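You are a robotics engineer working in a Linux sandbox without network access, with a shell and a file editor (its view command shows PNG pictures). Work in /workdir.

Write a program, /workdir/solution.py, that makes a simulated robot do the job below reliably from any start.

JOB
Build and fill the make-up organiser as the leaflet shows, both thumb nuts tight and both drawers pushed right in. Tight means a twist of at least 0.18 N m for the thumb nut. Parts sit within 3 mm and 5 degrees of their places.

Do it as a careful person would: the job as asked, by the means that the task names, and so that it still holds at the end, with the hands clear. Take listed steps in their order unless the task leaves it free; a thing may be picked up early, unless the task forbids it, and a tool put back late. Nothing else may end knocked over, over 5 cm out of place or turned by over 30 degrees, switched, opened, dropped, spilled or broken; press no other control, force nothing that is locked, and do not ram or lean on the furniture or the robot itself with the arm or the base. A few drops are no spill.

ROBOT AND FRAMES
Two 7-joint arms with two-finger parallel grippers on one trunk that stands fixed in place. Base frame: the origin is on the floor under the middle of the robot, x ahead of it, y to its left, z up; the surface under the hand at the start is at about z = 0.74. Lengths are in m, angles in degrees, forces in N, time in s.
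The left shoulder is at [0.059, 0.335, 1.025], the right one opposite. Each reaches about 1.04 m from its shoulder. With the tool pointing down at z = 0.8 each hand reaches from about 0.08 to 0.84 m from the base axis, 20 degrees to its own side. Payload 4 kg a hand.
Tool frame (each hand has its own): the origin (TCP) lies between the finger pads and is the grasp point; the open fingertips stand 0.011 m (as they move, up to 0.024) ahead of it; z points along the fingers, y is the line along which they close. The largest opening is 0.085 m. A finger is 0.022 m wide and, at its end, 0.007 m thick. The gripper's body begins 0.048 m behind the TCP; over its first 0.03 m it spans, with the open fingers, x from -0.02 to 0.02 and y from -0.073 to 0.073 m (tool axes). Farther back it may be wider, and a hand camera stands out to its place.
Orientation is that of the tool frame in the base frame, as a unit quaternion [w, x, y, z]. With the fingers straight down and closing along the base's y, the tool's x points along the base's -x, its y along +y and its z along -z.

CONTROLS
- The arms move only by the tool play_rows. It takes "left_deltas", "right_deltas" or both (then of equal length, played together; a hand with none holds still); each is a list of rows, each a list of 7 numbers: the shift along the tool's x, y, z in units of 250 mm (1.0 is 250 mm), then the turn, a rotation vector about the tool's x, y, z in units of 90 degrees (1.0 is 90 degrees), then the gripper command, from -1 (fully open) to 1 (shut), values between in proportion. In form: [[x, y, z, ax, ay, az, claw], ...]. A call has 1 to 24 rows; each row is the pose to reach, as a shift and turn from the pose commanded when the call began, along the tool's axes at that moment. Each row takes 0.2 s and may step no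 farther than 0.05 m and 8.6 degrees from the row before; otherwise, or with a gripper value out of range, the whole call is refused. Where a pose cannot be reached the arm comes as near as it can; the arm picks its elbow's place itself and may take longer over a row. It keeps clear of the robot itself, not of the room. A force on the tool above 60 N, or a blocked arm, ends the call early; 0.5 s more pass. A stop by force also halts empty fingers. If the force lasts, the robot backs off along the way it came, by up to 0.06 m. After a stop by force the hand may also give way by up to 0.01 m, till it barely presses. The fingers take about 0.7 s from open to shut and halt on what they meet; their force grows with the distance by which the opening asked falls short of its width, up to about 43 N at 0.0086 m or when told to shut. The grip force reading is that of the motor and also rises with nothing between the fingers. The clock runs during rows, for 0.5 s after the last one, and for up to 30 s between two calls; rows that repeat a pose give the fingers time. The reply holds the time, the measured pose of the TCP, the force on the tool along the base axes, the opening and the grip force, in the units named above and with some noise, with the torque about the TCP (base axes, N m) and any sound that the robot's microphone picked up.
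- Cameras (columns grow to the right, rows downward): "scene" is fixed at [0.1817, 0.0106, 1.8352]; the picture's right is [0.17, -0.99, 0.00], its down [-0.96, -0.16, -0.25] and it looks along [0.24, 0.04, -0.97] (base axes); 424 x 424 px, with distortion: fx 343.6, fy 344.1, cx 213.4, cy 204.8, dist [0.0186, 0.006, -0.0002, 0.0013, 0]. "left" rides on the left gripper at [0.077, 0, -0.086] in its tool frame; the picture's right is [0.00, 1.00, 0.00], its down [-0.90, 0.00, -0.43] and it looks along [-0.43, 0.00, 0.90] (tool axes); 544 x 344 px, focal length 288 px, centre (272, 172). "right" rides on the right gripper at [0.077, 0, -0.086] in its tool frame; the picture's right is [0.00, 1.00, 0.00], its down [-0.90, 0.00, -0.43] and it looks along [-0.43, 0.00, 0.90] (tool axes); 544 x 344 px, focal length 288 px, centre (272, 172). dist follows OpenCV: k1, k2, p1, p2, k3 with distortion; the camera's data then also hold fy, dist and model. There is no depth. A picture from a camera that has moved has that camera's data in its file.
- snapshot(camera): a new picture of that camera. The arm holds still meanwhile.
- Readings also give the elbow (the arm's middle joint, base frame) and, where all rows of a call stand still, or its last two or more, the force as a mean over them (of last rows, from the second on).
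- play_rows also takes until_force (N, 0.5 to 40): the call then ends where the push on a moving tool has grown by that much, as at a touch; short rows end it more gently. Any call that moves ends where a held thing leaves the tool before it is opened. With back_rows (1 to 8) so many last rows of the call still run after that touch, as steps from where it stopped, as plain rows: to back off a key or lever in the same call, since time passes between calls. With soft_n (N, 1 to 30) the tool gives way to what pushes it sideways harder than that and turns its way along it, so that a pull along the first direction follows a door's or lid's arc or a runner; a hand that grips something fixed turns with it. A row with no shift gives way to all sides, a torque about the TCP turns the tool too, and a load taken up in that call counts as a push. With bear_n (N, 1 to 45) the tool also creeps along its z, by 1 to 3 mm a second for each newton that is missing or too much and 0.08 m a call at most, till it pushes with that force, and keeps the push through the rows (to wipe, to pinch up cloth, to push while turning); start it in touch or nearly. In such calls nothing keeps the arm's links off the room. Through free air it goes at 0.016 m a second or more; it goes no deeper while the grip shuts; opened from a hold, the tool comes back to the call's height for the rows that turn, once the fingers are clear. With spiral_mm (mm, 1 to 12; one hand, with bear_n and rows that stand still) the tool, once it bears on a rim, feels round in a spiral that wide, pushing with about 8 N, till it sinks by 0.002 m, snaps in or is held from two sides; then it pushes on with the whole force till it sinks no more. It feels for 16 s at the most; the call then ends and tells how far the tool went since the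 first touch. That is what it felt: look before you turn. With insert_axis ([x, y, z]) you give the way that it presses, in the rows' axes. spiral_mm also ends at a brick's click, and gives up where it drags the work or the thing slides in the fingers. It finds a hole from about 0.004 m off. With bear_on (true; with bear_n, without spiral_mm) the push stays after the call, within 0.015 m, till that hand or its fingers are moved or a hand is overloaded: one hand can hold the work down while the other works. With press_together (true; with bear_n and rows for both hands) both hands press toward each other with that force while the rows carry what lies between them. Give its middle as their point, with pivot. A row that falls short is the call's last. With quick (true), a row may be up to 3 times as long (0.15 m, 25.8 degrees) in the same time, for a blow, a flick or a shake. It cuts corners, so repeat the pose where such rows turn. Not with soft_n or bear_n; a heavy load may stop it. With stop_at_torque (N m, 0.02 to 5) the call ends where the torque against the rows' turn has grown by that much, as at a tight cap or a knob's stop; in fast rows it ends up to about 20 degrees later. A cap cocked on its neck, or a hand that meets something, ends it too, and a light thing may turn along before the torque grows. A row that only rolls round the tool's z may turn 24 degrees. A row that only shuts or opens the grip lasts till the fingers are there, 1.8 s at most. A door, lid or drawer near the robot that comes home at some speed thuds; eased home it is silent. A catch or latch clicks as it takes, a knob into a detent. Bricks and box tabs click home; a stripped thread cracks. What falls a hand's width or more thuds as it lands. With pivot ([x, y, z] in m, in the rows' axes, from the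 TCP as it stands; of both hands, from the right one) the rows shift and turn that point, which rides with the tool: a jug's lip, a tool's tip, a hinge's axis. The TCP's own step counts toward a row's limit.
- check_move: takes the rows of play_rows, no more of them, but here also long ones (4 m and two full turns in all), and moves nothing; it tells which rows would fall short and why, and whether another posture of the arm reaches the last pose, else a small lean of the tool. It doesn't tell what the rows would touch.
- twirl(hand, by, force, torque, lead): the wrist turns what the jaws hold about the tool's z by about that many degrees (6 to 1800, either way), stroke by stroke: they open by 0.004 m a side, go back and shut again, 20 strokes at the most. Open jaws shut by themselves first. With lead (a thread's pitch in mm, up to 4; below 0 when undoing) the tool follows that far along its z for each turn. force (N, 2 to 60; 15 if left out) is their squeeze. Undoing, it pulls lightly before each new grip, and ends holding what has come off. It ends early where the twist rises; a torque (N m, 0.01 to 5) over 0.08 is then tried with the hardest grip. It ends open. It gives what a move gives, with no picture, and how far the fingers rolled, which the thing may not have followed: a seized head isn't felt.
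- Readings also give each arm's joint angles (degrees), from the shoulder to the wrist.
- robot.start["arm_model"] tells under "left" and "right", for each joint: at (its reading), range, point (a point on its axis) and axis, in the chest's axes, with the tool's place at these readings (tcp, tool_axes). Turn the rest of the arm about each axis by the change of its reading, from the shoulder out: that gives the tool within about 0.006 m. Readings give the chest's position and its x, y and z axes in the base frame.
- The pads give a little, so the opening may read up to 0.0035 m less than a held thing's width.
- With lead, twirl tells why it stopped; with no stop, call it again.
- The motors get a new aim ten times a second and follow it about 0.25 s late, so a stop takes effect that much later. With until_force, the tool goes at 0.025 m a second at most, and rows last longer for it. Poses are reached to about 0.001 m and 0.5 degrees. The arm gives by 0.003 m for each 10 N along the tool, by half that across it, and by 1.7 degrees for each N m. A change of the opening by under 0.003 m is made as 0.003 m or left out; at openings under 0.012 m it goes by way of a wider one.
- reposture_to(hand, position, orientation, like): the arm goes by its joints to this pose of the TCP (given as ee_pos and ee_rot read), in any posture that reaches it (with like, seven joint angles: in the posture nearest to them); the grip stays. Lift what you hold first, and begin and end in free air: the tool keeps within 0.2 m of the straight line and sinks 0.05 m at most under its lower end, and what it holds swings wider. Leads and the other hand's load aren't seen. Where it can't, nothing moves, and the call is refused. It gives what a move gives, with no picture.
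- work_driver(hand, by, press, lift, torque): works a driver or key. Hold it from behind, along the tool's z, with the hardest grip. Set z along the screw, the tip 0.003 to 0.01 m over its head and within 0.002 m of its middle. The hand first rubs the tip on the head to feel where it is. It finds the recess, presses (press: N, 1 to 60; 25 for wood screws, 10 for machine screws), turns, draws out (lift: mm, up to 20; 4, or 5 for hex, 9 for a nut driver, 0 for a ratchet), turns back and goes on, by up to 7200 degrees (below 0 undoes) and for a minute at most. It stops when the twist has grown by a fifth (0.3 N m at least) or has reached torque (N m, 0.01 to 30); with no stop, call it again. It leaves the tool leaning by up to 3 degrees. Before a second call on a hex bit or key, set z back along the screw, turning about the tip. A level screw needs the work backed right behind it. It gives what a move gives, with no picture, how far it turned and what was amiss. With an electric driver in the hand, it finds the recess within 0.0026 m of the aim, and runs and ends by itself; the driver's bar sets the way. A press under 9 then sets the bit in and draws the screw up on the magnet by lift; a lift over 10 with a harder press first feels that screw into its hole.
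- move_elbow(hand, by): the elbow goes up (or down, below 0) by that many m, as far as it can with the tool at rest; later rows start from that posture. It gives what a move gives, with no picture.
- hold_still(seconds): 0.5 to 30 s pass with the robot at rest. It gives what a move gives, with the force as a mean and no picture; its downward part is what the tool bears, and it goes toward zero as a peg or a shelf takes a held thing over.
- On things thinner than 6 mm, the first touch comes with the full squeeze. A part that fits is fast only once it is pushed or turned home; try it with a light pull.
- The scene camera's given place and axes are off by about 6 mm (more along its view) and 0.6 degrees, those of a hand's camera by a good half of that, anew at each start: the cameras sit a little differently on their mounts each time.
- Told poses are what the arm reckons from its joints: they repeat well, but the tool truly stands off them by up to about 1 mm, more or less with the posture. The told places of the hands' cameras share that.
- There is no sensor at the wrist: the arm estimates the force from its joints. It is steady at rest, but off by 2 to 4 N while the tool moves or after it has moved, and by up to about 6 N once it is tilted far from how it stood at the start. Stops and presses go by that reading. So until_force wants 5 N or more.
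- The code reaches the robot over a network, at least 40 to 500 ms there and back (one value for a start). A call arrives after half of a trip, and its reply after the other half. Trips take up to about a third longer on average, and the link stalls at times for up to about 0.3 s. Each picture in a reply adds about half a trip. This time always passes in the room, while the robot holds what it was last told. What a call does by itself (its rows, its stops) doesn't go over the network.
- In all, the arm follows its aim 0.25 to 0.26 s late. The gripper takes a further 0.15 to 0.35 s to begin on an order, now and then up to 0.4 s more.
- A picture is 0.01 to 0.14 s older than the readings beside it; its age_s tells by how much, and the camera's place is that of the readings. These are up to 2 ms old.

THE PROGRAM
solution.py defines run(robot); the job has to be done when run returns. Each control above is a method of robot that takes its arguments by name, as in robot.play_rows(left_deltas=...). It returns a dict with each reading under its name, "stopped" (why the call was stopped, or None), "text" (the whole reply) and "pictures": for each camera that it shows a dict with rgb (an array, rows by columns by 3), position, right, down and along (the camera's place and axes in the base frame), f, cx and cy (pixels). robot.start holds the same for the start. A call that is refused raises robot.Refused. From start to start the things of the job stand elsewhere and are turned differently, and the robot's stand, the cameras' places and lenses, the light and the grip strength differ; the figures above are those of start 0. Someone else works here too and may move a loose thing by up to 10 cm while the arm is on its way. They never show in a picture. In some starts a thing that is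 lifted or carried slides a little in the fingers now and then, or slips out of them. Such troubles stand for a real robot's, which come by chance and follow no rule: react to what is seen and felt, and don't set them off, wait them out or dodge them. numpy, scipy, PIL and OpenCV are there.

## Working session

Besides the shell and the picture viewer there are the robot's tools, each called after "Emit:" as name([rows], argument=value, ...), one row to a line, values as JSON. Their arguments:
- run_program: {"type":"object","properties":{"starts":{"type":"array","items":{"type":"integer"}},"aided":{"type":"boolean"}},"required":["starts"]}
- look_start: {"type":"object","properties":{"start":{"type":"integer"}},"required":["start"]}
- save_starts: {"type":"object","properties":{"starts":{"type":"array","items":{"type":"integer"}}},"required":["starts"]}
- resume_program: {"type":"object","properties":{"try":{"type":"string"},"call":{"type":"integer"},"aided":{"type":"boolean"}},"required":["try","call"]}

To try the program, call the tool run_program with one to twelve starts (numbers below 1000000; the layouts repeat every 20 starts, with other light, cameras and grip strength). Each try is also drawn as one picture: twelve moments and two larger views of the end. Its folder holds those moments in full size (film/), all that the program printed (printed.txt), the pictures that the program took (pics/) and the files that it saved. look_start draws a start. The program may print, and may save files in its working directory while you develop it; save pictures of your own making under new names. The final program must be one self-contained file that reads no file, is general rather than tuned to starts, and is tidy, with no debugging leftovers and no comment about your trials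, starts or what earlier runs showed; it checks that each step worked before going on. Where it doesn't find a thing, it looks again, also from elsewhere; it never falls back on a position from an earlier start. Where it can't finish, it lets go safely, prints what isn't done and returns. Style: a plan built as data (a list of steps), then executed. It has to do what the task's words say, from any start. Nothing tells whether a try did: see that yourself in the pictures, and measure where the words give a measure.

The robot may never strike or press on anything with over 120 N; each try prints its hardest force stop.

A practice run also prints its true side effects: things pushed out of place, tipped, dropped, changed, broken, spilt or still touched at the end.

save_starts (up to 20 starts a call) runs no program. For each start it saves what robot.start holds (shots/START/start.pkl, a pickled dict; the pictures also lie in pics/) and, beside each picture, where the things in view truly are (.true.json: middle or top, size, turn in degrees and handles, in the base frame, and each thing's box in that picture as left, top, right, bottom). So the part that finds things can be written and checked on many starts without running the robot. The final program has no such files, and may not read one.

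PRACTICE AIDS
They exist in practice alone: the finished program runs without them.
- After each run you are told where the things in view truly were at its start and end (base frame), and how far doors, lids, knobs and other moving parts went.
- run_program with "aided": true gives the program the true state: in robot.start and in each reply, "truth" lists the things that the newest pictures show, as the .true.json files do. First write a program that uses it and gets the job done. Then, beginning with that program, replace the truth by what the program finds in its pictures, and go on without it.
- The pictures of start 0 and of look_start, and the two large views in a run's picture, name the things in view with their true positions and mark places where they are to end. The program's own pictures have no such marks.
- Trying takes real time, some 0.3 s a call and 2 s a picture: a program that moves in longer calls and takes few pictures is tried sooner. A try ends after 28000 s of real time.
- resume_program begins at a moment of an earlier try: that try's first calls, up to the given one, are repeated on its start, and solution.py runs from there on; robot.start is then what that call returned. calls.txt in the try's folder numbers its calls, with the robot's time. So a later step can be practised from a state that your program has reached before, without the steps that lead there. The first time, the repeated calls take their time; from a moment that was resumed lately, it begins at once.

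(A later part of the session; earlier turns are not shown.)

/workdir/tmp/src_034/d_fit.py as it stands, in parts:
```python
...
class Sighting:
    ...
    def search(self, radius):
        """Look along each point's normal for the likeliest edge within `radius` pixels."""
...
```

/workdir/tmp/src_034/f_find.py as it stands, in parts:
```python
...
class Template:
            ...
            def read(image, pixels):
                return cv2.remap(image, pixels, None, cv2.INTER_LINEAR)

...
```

```bash
cd /workdir && cat > t107.py <<'EOF'
import glob,re
rows=[]
for d in sorted(glob.glob('/workdir/runs/0[12][0-9]_*')+glob.glob('/workdir/runs/03[015]_*')):
    try: L=open(d+'/log.txt').read().split('\n'); C={int(l.split()[0]):l for l in open(d+'/calls.log')}
    except: continue
    for i,l in enumerate(L):
        m=re.search(r'(\d+)\| +grasp (\w+) deck err \[(.*?)\].*gap ([\d.e-]+) (\d+) \[(.*)\]',l)
        if m:
            c=int(m.group(1)); F=[re.search(r'F\[(.*?)\] M\[(.*?)\] g([\d.]+)/([\d.]+)',C[k]) for k in (c+1,c+2) if k in C]
            ms=[float(re.search(r'held \[(.*)\]',x).group(1).split()[4]) for x in L[i:i+16] if 'measure deck' in x][:3]
            if len(F)==2 and all(F): rows.append((float(F[1].group(4)),d[14:],m.group(2)[0],'err',[round(float(x),1) for x in m.group(3).split()[:3]],F[1].group(3),'M',F[1].group(2),ms))
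            break
rows.sort()
for r in rows[:14]+rows[len(rows)//2:len(rows)//2+2]+rows[-3:]: print(*r)
print(len(rows))
print('--- pitched')
for r in rows:
    if r[-1] and max(map(abs,r[-1]))>2: print(*r)
EOF
python t107.py; grep -a "^45[0-9] " runs/035_start50/calls.log | cut -c1-230
```

```text
20.4 035_start105 l err [0.4, -0.2, -0.3] 0.0569 M 0.39, 0.16, -0.14 [7.54, -41.14]
21.5 031_start76 l err [0.6, -0.3, 0.4] 0.0568 M 0.12, 0.04, 0.0 [-0.34, 6.5, 11.44]
21.5 035_start50 l err [-0.3, -0.3, 0.6] 0.0568 M 0.01, 0.25, 0.04 [7.15, -37.57, 14.7]
22.0 030_start11 l err [-0.5, 0.2, 0.2] 0.0568 M -0.08, -0.27, -0.32 [-0.09]
24.3 035_start106 l err [0.2, 0.4, 0.5] 0.057 M 0.17, -0.04, 0.1 [0.29, 0.18, 0.28]
26.4 031_start74 l err [-0.7, -0.3, 0.1] 0.0568 M -0.33, 0.41, -0.02 [0.41, 0.22, 0.35]
26.5 031_start83 l err [-0.1, -0.4, 0.3] 0.0567 M -0.11, 0.22, -0.12 [-0.01, 0.11, 0.11]
27.3 029_start12 l err [0.4, -0.5, 0.1] 0.0567 M -0.08, 0.12, -0.17 [0.39, 0.07, 0.1]
27.4 035_start52 l err [0.1, 0.1, 0.3] 0.0569 M -0.33, 0.12, 0.0 [0.32, 0.26, 0.44]
27.7 031_start75 r err [-0.7, -0.1, 0.1] 0.0569 M -0.28, 0.19, 0.01 [-0.18, 0.09, 0.08]
28.0 035_start119 l err [0.0, -0.6, 0.2] 0.057 M -0.07, 0.08, -0.27 [-0.38, -0.24, -0.29]
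28.2 030_start9 l err [-0.2, 0.4, 0.6] 0.057 M -0.12, 0.05, -0.02 [0.08, 0.32, 4.64]
28.3 035_start118 l err [-0.8, -0.4, 0.5] 0.0568 M 0.07, 0.29, -0.28 [0.15, 0.03, 0.07]
29.5 030_start16 l err [0.3, -0.3, -0.3] 0.0568 M 0.05, -0.13, 0.07 [0.24, 0.12, 0.18]
32.2 035_start112 l err [-0.4, 0.1, 0.9] 0.0568 M -0.03, 0.04, -0.04 [0.09, 5.06, 5.19]
33.0 031_start79 l err [0.5, -0.1, 0.3] 0.0569 M -0.24, -0.12, 0.16 [0.01, 0.1, 0.1]
42.0 030_start0 l err [-0.4, -0.1, 0.8] 0.0568 M -0.04, -0.03, -0.07 [-0.08, -0.01, -0.06]
42.8 030_start19 l err [-0.6, -0.4, 0.4] 0.0568 M 0.4, 0.25, -0.24 [0.12, -0.02, -0.02]
43.8 030_start18 l err [0.3, -0.0, 0.2] 0.0567 M 0.17, 0.23, 0.13 [0.29, 0.19, 0.29]
37
--- pitched
20.4 035_start105 l err [0.4, -0.2, -0.3] 0.0569 M 0.39, 0.16, -0.14 [7.54, -41.14]
21.5 031_start76 l err [0.6, -0.3, 0.4] 0.0568 M 0.12, 0.04, 0.0 [-0.34, 6.5, 11.44]
21.5 035_start50 l err [-0.3, -0.3, 0.6] 0.0568 M 0.01, 0.25, 0.04 [7.15, -37.57, 14.7]
28.2 030_start9 l err [-0.2, 0.4, 0.6] 0.057 M -0.12, 0.05, -0.02 [0.08, 0.32, 4.64]
32.2 035_start112 l err [-0.4, 0.1, 0.9] 0.0568 M -0.03, 0.04, -0.04 [0.09, 5.06, 5.19]
450 874.2 play_rows left {'left_deltas': 1} p[400.7, 357.0, 767.2] F[2.4, 0.5, 0.9] M[0.01, 0.39, 0.05] g0.0568/21.8 q[-8, 39, 18, 122, -49, 40, -22]  
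451 875.1 play_rows left {'left_deltas': 1} p[400.7, 356.9, 767.2] F[2.3, 0.6, 0.8] M[0.01, 0.37, 0.04] g0.0568/21.5 q[-8, 39, 18, 122, -49, 40, -22]  
452 877.1 play_rows left {'left_deltas': 4, 'until_force': 20} p[400.8, 356.8, 797.2] F[1.9, 0.1, -2.8] M[0.01, 0.25, 0.04] g0.0568/21.5 q[-6, 35, 21, 122, -45, 44, -26]  
453 878.3 hold_still None {'seconds': 0.5}  
455 882.7 play_rows left {'left_deltas': 12} p[547.2, 273.9, 864.3] F[0.6, 0.1, 0.3] M[-0.11, 0.5, -0.45] g0.0596/22.4 q[2, 40, 19, 93, -43, 65, -49]  
456 885.5 play_rows right {'right_deltas': 8} p[525.3, 44.1, 983.0] F[-0.6, 1.8, 0.6] M[-0.17, 0.07, -0.2] g0.0852/0.1 q[16, 36, -29, 75, 7, 58, 126]  
457 886.7 hold_still None {'seconds': 0.5}  
```

```bash
cd /workdir && sed -n 1,302p src/c_shapes.py | grep -v '^$' | awk 'NR<=22 || /def deck_shape/,/^def [a-ce-z]/' | head -60; grep -n "^def " src/c_shapes.py; sed -n '/^def fingertip/,/^SHAPES\|^class/p' src/c_shapes.py | head -50
```

```text
# ---------------------------------------------------------------- the parts (sizes in mm)
OUTLINE = 1000
class Shape:
    """A part as boxes that it fills, and as points on the edges that show in pictures.
    A line or ring on a rim also names the way in which the face beside it looks: seen from behind that, it is an
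    outline. Marks are rings on a face, which don't show from behind.
    """
    def __init__(self, boxes, lines=(), rings=(), rods=(), marks=()):
        self.boxes = np.array(boxes, float).reshape(-1, 3, 2) * MM
        self.low, self.high = self.boxes[:, :, 0].min(0), self.boxes[:, :, 1].max(0)
        self.bounds = np.stack([self.low, self.high], 1)[None]
        self.corners = np.array(list(product(*self.bounds[0])))
        self.middle, self.radius = (self.low + self.high) / 2, np.linalg.norm(self.high - self.low) / 2
        self.rods = list(rods)
        self.lines = list(lines)  #dbg
        points, tangents, groups = [np.zeros((0, 3))], [np.zeros((0, 3))], [np.zeros(0, int)]
        self.faces = np.zeros((OUTLINE, 3))
        for start, end, *face in lines:
            self.faces[len(groups)] = face or 0
            start, end = np.array(start, float), np.array(end, float)
            length = np.linalg.norm(end - start)
            count = int(np.clip(length / 2, 2, 12 + length / 8))
            along = np.linspace(1.4, length - 1.4, count) / length
            points.append(start + along[:, None] * (end - start))
            tangents.append(np.tile((end - start) / length, (count, 1)))
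            groups.append(np.full(count, len(groups)))
        self.first_mark = 100 + 8 * (len(groups) + len(rings))
        for centre, axis, radius, *face in [*rings, *marks]:
            first, second = np.eye(3)[(axis + 1) % 3], np.eye(3)[(axis + 2) % 3]
            count = 4 * int(np.clip(radius, 3, 20))
            angle = (np.arange(count)[:, None] + 0.5) * 2 * np.pi / count
            points.append(centre + radius * (np.cos(angle) * first + np.sin(angle) * second))
            tangents.append(np.cos(angle) * second - np.sin(angle) * first)
            groups.append(100 + 8 * len(groups) + np.arange(count) * 4 // count)
            self.faces[groups[-1]] = face or 0
        self.points = np.vstack(points) * MM
        self.tangents = np.vstack(tangents)
        self.groups = np.concatenate(groups)
    def edges(self, eye):
        """Edge points, their directions and the edge that each is on, with the rods' outlines from `eye`.
        A rod that only rounds off a corner names the quarter in which it shows.
        """
        outline = ((eye - self.points) * self.faces[self.groups]).sum(1) < 0
        shown = ~outline | (self.groups < self.first_mark)
        points, tangents, groups = [self.points[shown]], [self.tangents[shown]], [(self.groups + OUTLINE * outline)[shown]]
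        for index, (start, end, radius, *quarter) in enumerate(self.rods):
            start, end = np.array(start) * MM, np.array(end) * MM
            axis = unit(end - start)
            toward = (eye - start) - (eye - start) @ axis * axis
            lean = radius * MM / max(np.linalg.norm(toward), 1e-6)
            if lean > 0.4:
                continue
            spine = start + np.linspace(0.12, 0.88, 8)[:, None] * (end - start)
            for side in (-1, 1):
                out = lean * unit(toward) + side * np.sqrt(1 - lean ** 2) * np.cross(axis, unit(toward))
                if quarter and (out * quarter < 0).any():
                    continue
                points.append(spine + radius * MM * out)
                tangents.append(np.tile(axis, (8, 1)))
                groups.append(np.full(8, 2 * OUTLINE + 4 * index + side))
82:def span(middle, width):
86:def loop(corners):
90:def level_loop(x, y, width, depth, z, inset=0.0):
97:def sheet(outline, axis, thickness):
105:def round_boxes(centre, axis, radius, extent, angles=(20, 45, 70)):
137:def base_shape():
151:def wall_shape():
167:def panel_shape(disc):
185:def deck_shape():
196:def tub_shape(size, side, knob):
218:def lipstick_shape():
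226:def nut_shape():
233:def rack_shape(axis, size, slots):
243:def leaflet_shape():
250:def fingertip(gap):
256:def gripper_shape(millimetres, camera=True):
def fingertip(gap):
    """How far (m) the fingertips stand ahead of the TCP at this opening."""
    return 0.0243 - 0.05715 + np.sqrt(0.05715 ** 2 - (gap / 2 - 0.0057) ** 2)


@lru_cache(None)
def gripper_shape(millimetres, camera=True):
    """The hand at this opening; without the camera's housing, as that camera sees it."""
    half, tip = millimetres / 2, fingertip(millimetres * MM) / MM
    boxes = [[(-20, 20), (-40, 40), (-80, -48)], [(-40, 40), (-45, 45), (-310, -78)], [(-57, -30), (-17, 17), (-119, -81)],
             [(30, 84), (-44, 44), (-167, -136)]] + [[(36, 100), (-14, 14), (-126, -81)]] * camera
    for side in (-1, 1):
        for x, y, z in (((-11, 11), (half, half + 7.5), (tip - 38, tip)),
                        ((-8, 8), (half + 7, half + 14), (tip - 38, tip - 7)),
                        ((-14, 14), (half + 1, half + 25), (tip - 60, tip - 37)),
                        ((-20, 20), (max(half - 16, 3), half + 16), (-75, tip - 40)),
                        ((-14, 14), (half + 20, half / 2 + 53), (-80, tip - 47))):
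            boxes.append([x, sorted((side * y[0], side * y[1])), z])
    return Shape(boxes)


RACKED_WALLS, RACKED_PANELS = (-63.0, -21.0, 21.0, 63.0), (22.0, -22.0)
SHAPES = {"base": base_shape(), "wall": wall_shape(), "mirror": panel_shape(True), "divider": panel_shape(False),
```

```bash
cd /workdir; cmp solution.py tmp/final_034.py && echo "solution = final_034"; sed -n '113,195p' src/c_shapes.py
```

```text
solution = final_034
    return boxes


SHEET = 5.0
WALL_X = (-129.0, -43.0, 43.0, 129.0)
TAB_Y = (-35.0, 30.0)
TAB_DEPTH = 7.0
DECK_Y = -31.0
DECK_Z = 40.0
DIVIDER_Y, MIRROR_Y = 8.0, 52.0
WALL_TOP = 75.0
STUD_X, STUD_TOP = 152.0, 57.0
WELL_X = (-27.0, 0.0, 27.0)
BASE_TOP = 16.0
SLOT = (5.5, 20.5)
WELL, WELL_DEPTH = 19.4, 8.0
DRAWER = (79.0, 58.0, 38.0)
KNOB_Z, KNOB_LENGTH = 20.0, 15.0
CUP = (78.0, 36.0, 98.0)
CORNER = 5.0
LIPSTICK = (18.0, 18.0, 82.0)
NUT_RADIUS, NUT_HEIGHT = 13.0, 13.0


def base_shape():
    lines = level_loop(0, 0, 340, 140, 0)
    for x in WALL_X:
        for y in TAB_Y:
            lines += level_loop(x, y, *SLOT, 0)
    for x in WELL_X:
        lines += level_loop(x, DECK_Y, WELL, WELL, 0)
    boxes, rods = [[(-170, 170), (-70, 70), (-8, 0)]], []
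    for x in (-STUD_X, STUD_X):
        boxes += round_boxes((x, DECK_Y, 0), 2, 8, (0, DECK_Z)) + [[span(x, 4), span(DECK_Y, 4), (DECK_Z, STUD_TOP)]]
        rods += [((x, DECK_Y, 4), (x, DECK_Y, DECK_Z), 7.8), ((x, DECK_Y, 46), (x, DECK_Y, STUD_TOP - 1), 2.9)]
    return Shape(boxes, lines, rods=rods)


def wall_shape():
    front, step, rear, low, top, notch = -60, -2, 62, DECK_Z, WALL_TOP, WALL_TOP / 2
    outline = [(front, 0)]
    for y in TAB_Y:
        outline += [(y - 10, 0), (y - 10, -TAB_DEPTH), (y + 10, -TAB_DEPTH), (y + 10, 0)]
    outline += [(rear, 0), (rear, top)]
    for y in (MIRROR_Y, DIVIDER_Y):
        outline += [(y + 2.85, top), (y + 2.85, notch), (y - 2.85, notch), (y - 2.85, top)]
    outline += [(step, top), (step, low), (DECK_Y + 10, low), (DECK_Y + 10, low + 4.6),
                (DECK_Y - 10, low + 4.6), (DECK_Y - 10, low), (front, low)]
    pieces = [((front, rear), (0, notch)), ((front, step), (notch, low)), (span(DECK_Y, 20), (low, low + 4.6)),
              ((step, DIVIDER_Y - 3), (notch, top)), ((DIVIDER_Y + 3, MIRROR_Y - 3), (notch, top)),
              ((MIRROR_Y + 3, rear), (notch, top))] + [(span(y, 20), (-TAB_DEPTH, 0)) for y in TAB_Y]
    return Shape([[span(0, SHEET), y, z] for y, z in pieces], sheet(outline, 0, SHEET))


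def panel_shape(disc):
    top, notch = WALL_TOP, WALL_TOP / 2
    outline, cuts = [(-142, top), (-142, 0)], [-142]
    for x in WALL_X:
        outline += [(x - 3, 0), (x - 3, notch), (x + 3, notch), (x + 3, 0)]
        cuts += [x - 3, x + 3]
    outline += [(142, 0), (142, top)]
    cuts += [142]
    across = span(0, SHEET)
    boxes = [[(-142, 142), across, (notch, top)]] + [[x, across, (0, notch)] for x in zip(cuts[::2], cuts[1::2])]
    lines = [(start, end, 0, start[1] + end[1], 0) for start, end in sheet(outline, 1, SHEET)]
    if not disc:
        return Shape(boxes, lines)
    boxes += round_boxes((0, 0, 123), 1, 55, across, range(12, 79, 11))
    rims, glass = [((0, y, 123), 1, 55.0, 0, y, 0) for y in across], ((0, -3.8, 126), 1, 49.85, 0, -1, 0)
    return Shape(boxes, lines, rims, marks=[glass])


def deck_shape():
    lines = level_loop(0, 0, 336, 57, SHEET)
    for x in WALL_X:
        lines += level_loop(x, 0, *SLOT, SHEET)
    for x in WELL_X:
        lines += level_loop(x, 0, WELL, WELL, SHEET)
    for x in (-STUD_X, STUD_X):
        lines += level_loop(x, 0, 6.6, 6.6, SHEET)
    return Shape([[(-168, 168), (-28.5, 28.5), (0, SHEET)]], lines)
```

```bash
cd /workdir && grep -a "checkpoint deck" runs/035_start105/log.txt runs/035_start50/log.txt runs/031_start76/log.txt runs/035_start106/log.txt; grep -a "measure mirror\|measure divider" runs/035_start105/log.txt | cut -c1-110; sed -n '/^SHAPES/,/^class/p' src/c_shapes.py | head -24; python mv2.py 035_start50:523b:deck:2:25 035_start50:529:deck:1:25 035_start50:550:deck:2:25 035_start50:579:deck:1:25 >/dev/null; cat x8.py | head -30
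```

```text
runs/035_start105/log.txt:290| == checkpoint deck clock 570.4 real 527
runs/035_start50/log.txt:440| == checkpoint deck clock 852.4 real 677
runs/031_start76/log.txt:267| == checkpoint deck clock 514.1 real 431
runs/035_start106/log.txt:289| == checkpoint deck clock 601.9 real 531
210|    measure mirror 1 0.89 held [ 1.47  0.35 -1.19  0.23  0.38  0.18] 0.0048
214|    measure mirror 1 1.0 held [ 0.02  0.05  1.11 -0.01 -0.41  0.24] 0.0048
227|    measure mirror 1 0.99 held [ 0.76 -0.09  1.25  0.15 -0.74 -0.26] 0.0048
237|    measure mirror 2 0.8 held [-0.51 -0.46  1.17 -0.05  0.36  0.31] 0.0048
241|    measure mirror 2 0.81 held [-0.5  -0.45  0.63 -0.03  0.28  0.34] 0.0048
245|    measure mirror 2 0.73 held [-0.46 -0.48  0.39  0.19  0.01  0.27] 0.0048
267|    measure divider 1 1.0 held [ 0.01 -0.02  0.18  0.03  0.12 -0.01] 0.0048
276|    measure divider 2 0.85 held [ 0.36 -0.36 -0.75 -0.1   0.41  0.32] 0.0048
280|    measure divider 2 0.83 held [ 0.37 -0.34 -0.85  0.1   0.39  0.29] 0.0048
284|    measure divider 2 0.93 held [ 0.08 -0.13 -0.27  0.    0.37 -0.04] 0.0048
SHAPES = {"base": base_shape(), "wall": wall_shape(), "mirror": panel_shape(True), "divider": panel_shape(False),
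          "deck": deck_shape(), "nut": nut_shape(), "drawer": tub_shape(DRAWER, 2.5, True),
          "cup": tub_shape(CUP, 2.5, False), "lipstick": lipstick_shape(), "leaflet": leaflet_shape(),
          "wall rack": rack_shape(0, (168, 112), RACKED_WALLS), "panel rack": rack_shape(1, (202, 82), RACKED_PANELS),
          "deck rest": Shape([[(-86, 86), (-7, 7), (0, 8)]] + [[span(x, 13), (-23, 23), (0, 11)] for x in (-86, 86)]),
          "unknown": Shape([[(150, 1100), (-900, 900), (0, 300)]])}
TUBS = {"drawer": DRAWER, "cup": CUP}
REVERSIBLE = ("nut", "mirror", *TUBS)
FRAME_PARTS = ("wall", "mirror", "divider", "deck")
STANDERS = ("nut", "drawer", "cup", "lipstick")
PARTS = FRAME_PARTS + STANDERS
COLOUR_OF = {"base": "pine", "wall": "white", "mirror": "pink", "divider": "pink", "deck": "cherry", "nut": "gold",
             "drawer": "green", "cup": "purple", "leaflet": "white", "wall rack": "oak", "panel rack": "oak"}


class Thing:

EFFORT = 30
def script(job):
    job.recover()
    last = globals().get('pick_step', lambda job: job.left_of(PLAN)[0])(job)
    try: job.carry_out([s for s in PLAN if s.name in job.seated] + [last]); print('done', last.name)
    except Trouble as e: log('!! FAILED', e); print(last.name, repr(e))
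    job.stand_down()
def pick_step(job):
    t = job.doubted[0] if job.doubted else job.strays[-1]
    return next(s for s in job.left_of(PLAN) if s.takes(t))
```

View /workdir/tmp/m.png

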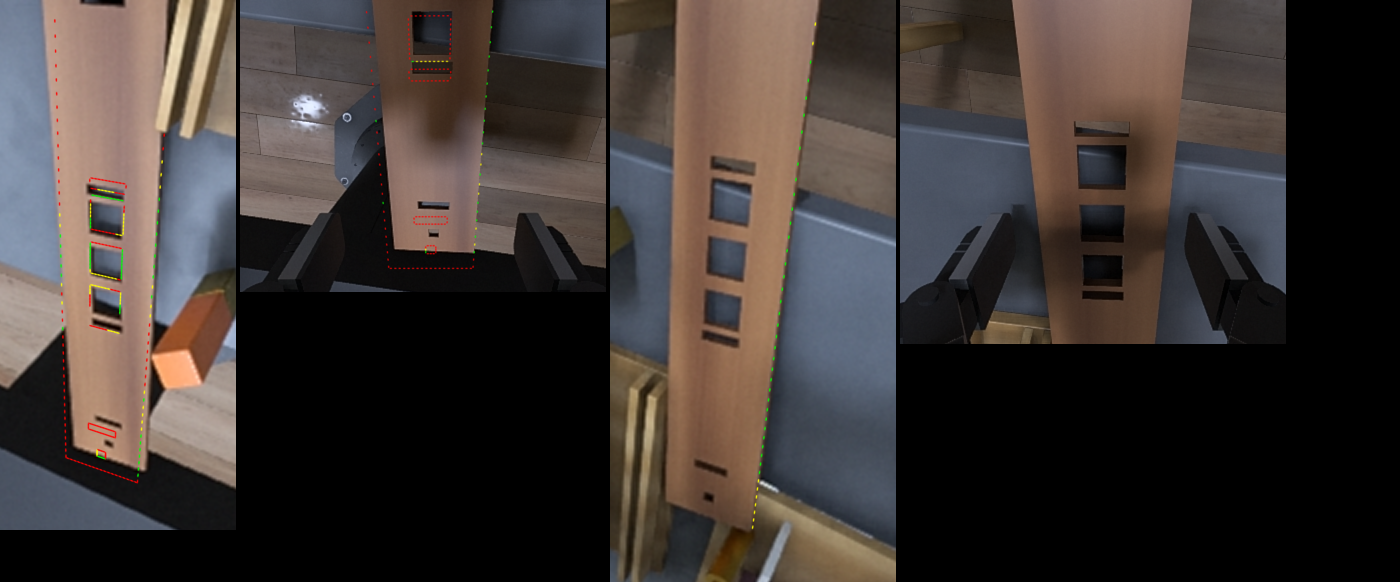

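```bash
cd /workdir; wc -l src/*.py; cat src/g_grips.py
```

```text
   100 src/a_geom.py
    62 src/b_arm.py
   302 src/c_shapes.py
   298 src/d_fit.py
   164 src/e_rig.py
   359 src/f_find.py
   165 src/g_grips.py
   376 src/h_plan.py
   541 src/j_job.py
   487 src/k_fitting.py
    41 src/z_main.py
  2895 total


# ---------------------------------------------------------------- ways to hold the parts

def box_gaps(boxes, poses, others):
    """The least gap between `boxes` at each of the poses and the boxes `others`; below 0 where they overlap."""
    own = poses[:, :3, :3].transpose(0, 2, 1)
    fixed = np.broadcast_to(np.eye(3), own.shape)
    axes = np.concatenate([fixed, own, np.cross(own[:, :, None], fixed[:, None]).reshape(-1, 9, 3)], 1)
    lengths = np.linalg.norm(axes, axis=2, keepdims=True)
    axes = np.where(lengths > 1e-3, axes / (lengths + 1e-9), axes[:, :1]).transpose(0, 2, 1).astype(np.float32)
    turned = own.astype(np.float32) @ axes
    middles = boxes.mean(2) @ turned + poses[:, None, :3, 3] @ axes
    halves = np.ptp(boxes, axis=2) / 2 @ np.abs(turned)
    gaps = np.abs(middles[:, :, None] - (others.mean(2) @ axes)[:, None])
    gaps -= halves[:, :, None] + (np.ptp(others, axis=2) / 2 @ np.abs(axes))[:, None]
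    return gaps.max(3).min((1, 2))


def separation(shape, poses, other, pose, enough=0.04):
    """How far a shape at each of the poses stays from another; exact only up to `enough`."""
    poses = inv(pose) @ poses
    gaps = np.linalg.norm(np.maximum(np.abs(poses[:, :3, :3] @ shape.middle + poses[:, :3, 3] - other.middle)
                                     - (other.high - other.middle), 0), axis=1) - shape.radius
    for boxes, others in ((shape.bounds, other.bounds), (shape.boxes, other.bounds), (shape.boxes, other.boxes)):
        near = gaps < enough
        if near.any():
            gaps[near] = box_gaps(boxes, poses[near], others)
    return gaps


class Grip(NamedTuple):
    """The tool's pose in a part's frame, the width held and the opening around it (mm), and how poor a hold it is.

    One that isn't firm will do for carrying the part, but not for putting it in.
    """
    pose: np.ndarray
    width: int
    opening: int
    cost: float
    firm: bool = True


class Pinch(NamedTuple):
    """A family of grips: the fingers lean from `ahead` about the closing direction, and their tips pass a spot by a depth."""
    closing: np.ndarray
    width: int
    opening: int
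    cost: float
    leans: Sequence
    spots: list
    ahead: np.ndarray = -UP


@lru_cache(None)
def grips_of(kind):
    found = []
    for closing, width, opening, cost, leans, spots, ahead in pinches(kind):
        for lean in leans:
            along = Rotation.from_rotvec(np.radians(lean) * closing).apply(unit(ahead - ahead @ closing * closing))
            for side in (1, -1):
                axes = np.c_[np.cross(side * closing, along), side * closing, along]
                poses = np.array([frame(np.array(spot) * MM + along * (depth * MM - fingertip(width * MM)), axes)
                                  for spot, depth in spots])
                fitting = np.flatnonzero(separation(gripper_shape(opening), poses, SHAPES[kind], np.eye(4)) > 0.0012)
                found += [Grip(poses[index], width, opening, cost + 0.25 * index + blindness(SHAPES[kind], poses[index], width),
                               kind not in FRAME_PARTS or np.abs(closing).max() > 0.996) for index in fitting[:2]]
    return found


@lru_cache(None)
def makeshift_grips(kind):
    """The usual grips, also a little to the side or less deep, to lift a part out of a tight place."""
    grips = [grip._replace(pose=grip.pose @ at(aside, 0, -less), cost=grip.cost + abs(aside) / 6 + less, firm=False)
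             for grip, aside, less in product(grips_of(kind), (0, -6, 6), (0, 1.3))]
    return [grip for grip in grips
            if separation(gripper_shape(grip.opening), grip.pose[None], SHAPES[kind], np.eye(4))[0] > 0.0012]


def blindness(shape, tool, width):
    """A cost for a grip in which the hand's own camera sees little of the part."""
    camera = tool @ CAMERA_MOUNT
    across, down, depth = apply(inv(camera), shape.points).T
    shown = (np.abs(across) < 0.9 * depth) & (np.abs(down) < 0.57 * depth)
    shown &= ~hidden(shape.points, camera[:3, 3], [(shape, np.eye(4), -0.0002), (gripper_shape(width, False), tool, 0.0008)])
    levers = np.linalg.norm(shape.points - tool[:3, 3], axis=1)
    return 2 * np.exp(-levers[shown].sum() / levers.sum() / 0.06)


@lru_cache(None)
def pushes_of(kind):
    """Poses in which the shut fingers touch a drawer's knob from the front."""
    found = []
    for roll, pitch, spin in product((-40, -20, -10, 0, 10, 20, 40), (-16, -13, *range(-10, 61, 10)), (90, -90)):
        axes = rot("y", roll) @ rot("x", pitch) @ rot("z", spin) @ rot("y", 180)
        tip = np.array([0, -DRAWER[1] / 2 - KNOB_LENGTH, KNOB_Z]) * MM
        start = frame(tip + axes[:, 2] * (7 * MM * np.cos(np.radians(1.5 * pitch)) - fingertip(0)), axes)
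        poses = moved([start] * 150, np.outer(np.arange(150), (0, -0.2 * MM, 0)))
        touching = np.flatnonzero(separation(gripper_shape(0), poses, SHAPES[kind], np.eye(4)) < 0)
        found.append(Grip(poses[touching[-1]], 0, 0, abs(roll) / 40 + abs(pitch) / 20))
    return found


def edge_pinches(closing, normal, width, spots):
    """Pinches across a sheet that lies flat, or with one of the two edges raised."""
    return [Pinch(closing * np.cos(roll) + normal * np.sin(roll), round(width * np.cos(roll) + SHEET * abs(np.sin(roll))),
                  min(width + 15, 85), 3 + 5 * abs(roll), (0, 180), [(spot, 1 + width / 2 * abs(np.sin(roll)))], -normal)
            for roll in np.radians(range(-30, 31, 3)) for spot in spots]


def pinches(kind):
    """The pinches that suit a part; the dear ones are for a part that has tumbled."""
    x, y, z = np.eye(3)
    upper, around = range(-60, 61, 10), range(-180, 180, 30)
    if kind == "wall":
        return [Pinch(x, 5, 20, 0, upper, [((0, 28, 58), 14), ((0, 28, 63), 11)]),
                *(Pinch(x, 5, 20, 0.3, upper, [((0, along, 58), 14)]) for along in (48, 8)),
                Pinch(x, 5, 20, 1, upper, [((0, -36, 28), 12)]),
                *(Pinch(x, 5, 20, 2.5, around, [((0, *spot), 5)]) for spot in ((-48, 20), (50, 16), (0, 12))),
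                *edge_pinches(z, x, 52, [(0, -33, 18.8)]), *edge_pinches(z, x, 75, [(0, 7, 37.5), (0, 53, 37.5)]),
                *edge_pinches(y, x, 64, [(0, 30, 54)])]
    if kind in ("mirror", "divider"):
        middle = [(0, 160), (-25, 152), (25, 152)] if kind == "mirror" else [(0, 58)]
        rim = list(product((-108, -22, 22, 108), (12,))) + [(-130, 58), (130, 58)] + [(-43, 123), (43, 123)] * (kind == "mirror")
        return [*(Pinch(y, 5, 20, 0, upper, [((along, 0, height), 15)]) for along, height in middle),
                *(Pinch(y, 5, 20, abs(along) / 100, upper, [((along, 0, 58), 14)]) for along in (-100, -86, -72, 72, 86, 100)),
                *(Pinch(y, 5, 20, 3, around, [((along, 0, height), 5)]) for along, height in rim),
                *edge_pinches(z, y, 75, [(along, 0, 37.5) for along in (-20, 20, -72, 72, -105, 105)])]
    if kind == "deck":
        return [*(Pinch(y, 57, 68, 0, range(-50, 51, 10), [((end, 0, 2.5), 9), ((end, 0, 2.5), 5)]) for end in (-160, 160)),
                *edge_pinches(y, z, 57, [(along, 0, 2.5) for along in (0, -100, 100, -155, 155)]),
                *(Pinch(z, 5, 20, 4, around, [((along, side, 2.5), 4)], x) for along in (-50, 0, 50) for side in (-20, 20))]
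    if kind == "nut":
        slants = ((0, (0, 180), 6.5, 3.5), (2, (-20, 20, -160, 160), 8, 2.5), (3, (-42, 42, -138, 138), 9.2, 0),
                  (3, (-110, -90, -70, 70, 90, 110), 8.5, 5))
        return [*(Pinch(rot("z", yaw) @ x, 26, 42, cost, leans, [((0, 0, height), depth)])
                  for cost, leans, height, depth in slants for yaw in range(0, 180, 15)),
                Pinch(z, 13, 28, 2, around, [((0, 0, 6.5), 5)], x)]
    if kind == "drawer":
        knob = [((0, out, KNOB_Z), depth) for out, depth in ((-38, 8), (-40, 8), (-43, 8), (-44.5, 7), (-46, 6), (-49, 5))]
        return [*(Pinch(rot("y", roll) @ x, 15, 32, abs(roll) / 60, range(-75, 76, 15), knob) for roll in range(-45, 46, 15)),
                Pinch(y, 3, 18, 1.5, upper, [((0, 27.7, 27), 10)]),
                *(Pinch(x, 3, 16, 1.5, upper, [((side, -12.5, 28), 10), ((side, -9, 28), 10), ((side, 0, 27), 10)])
                  for side in (-38.2, 38.2)),
                Pinch(x, 15, 32, 2, (150, 180, 210), knob), Pinch(x, 79, 85, 4, around, [((0, 10, 19), 0)]),
                *(Pinch(y, 58, 72, 3, around, [((along, 0, 19), 2)]) for along in (-25, 25)),
                *(Pinch(z, 38, 52, 3, around, [((*spot, 19), 8)], y) for spot in ((-30, 8), (30, 8), (0, 20)))]
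    if kind == "cup":
        return [*(Pinch(y, 36, 50, abs(along) / 60, upper, [((along, 0, 88), 10), ((along, 0, 91), 7)])
                  for along in (-18, 0, 18)),
                *(Pinch(x, 3, 16, 1, upper, [((side, 0, 88), 10), ((side, 0, 92), 7)]) for side in (-37.7, 37.7)),
                Pinch(x, 78, 85, 1.5, upper, [((0, 0, 88), 10), ((0, 0, 91), 7)]),
                *(Pinch(y, 36, 50, 3, around, [((along, 0, height), 8)]) for along in (-24, 24) for height in (15, 45)),
                *(Pinch(x, 78, 85, 4, around, [((0, 0, height), 2)]) for height in (15, 45, 75))]
    return [*(Pinch(closing, 18, 32, 0, upper, [((0, 0, 74), 10), ((0, 0, 75), 7)]) for closing in (x, y)),
            *(Pinch(closing, 18, 32, 1, (-90, -72, -60, 60, 72, 90), [((0, 0, height), 1.5)])
              for closing in (x, y) for height in (70, 25)),
            *(Pinch(closing, 18, 32, 2, (-150, -120, 120, 150, 180), [((0, 0, 12), 4)]) for closing in (x, y)),
            Pinch(z, 82, 85, 6, range(-180, 180, 15), [((0, 0, 41), 3)], x)]


def symmetries(kind):
    """The turns that leave a part as it was."""
    count = {"divider": 2, "deck": 2, "cup": 2, "lipstick": 4, "nut": 24}.get(kind, 1)
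    return [turn("z", 360 * index / count) for index in range(count)]
```

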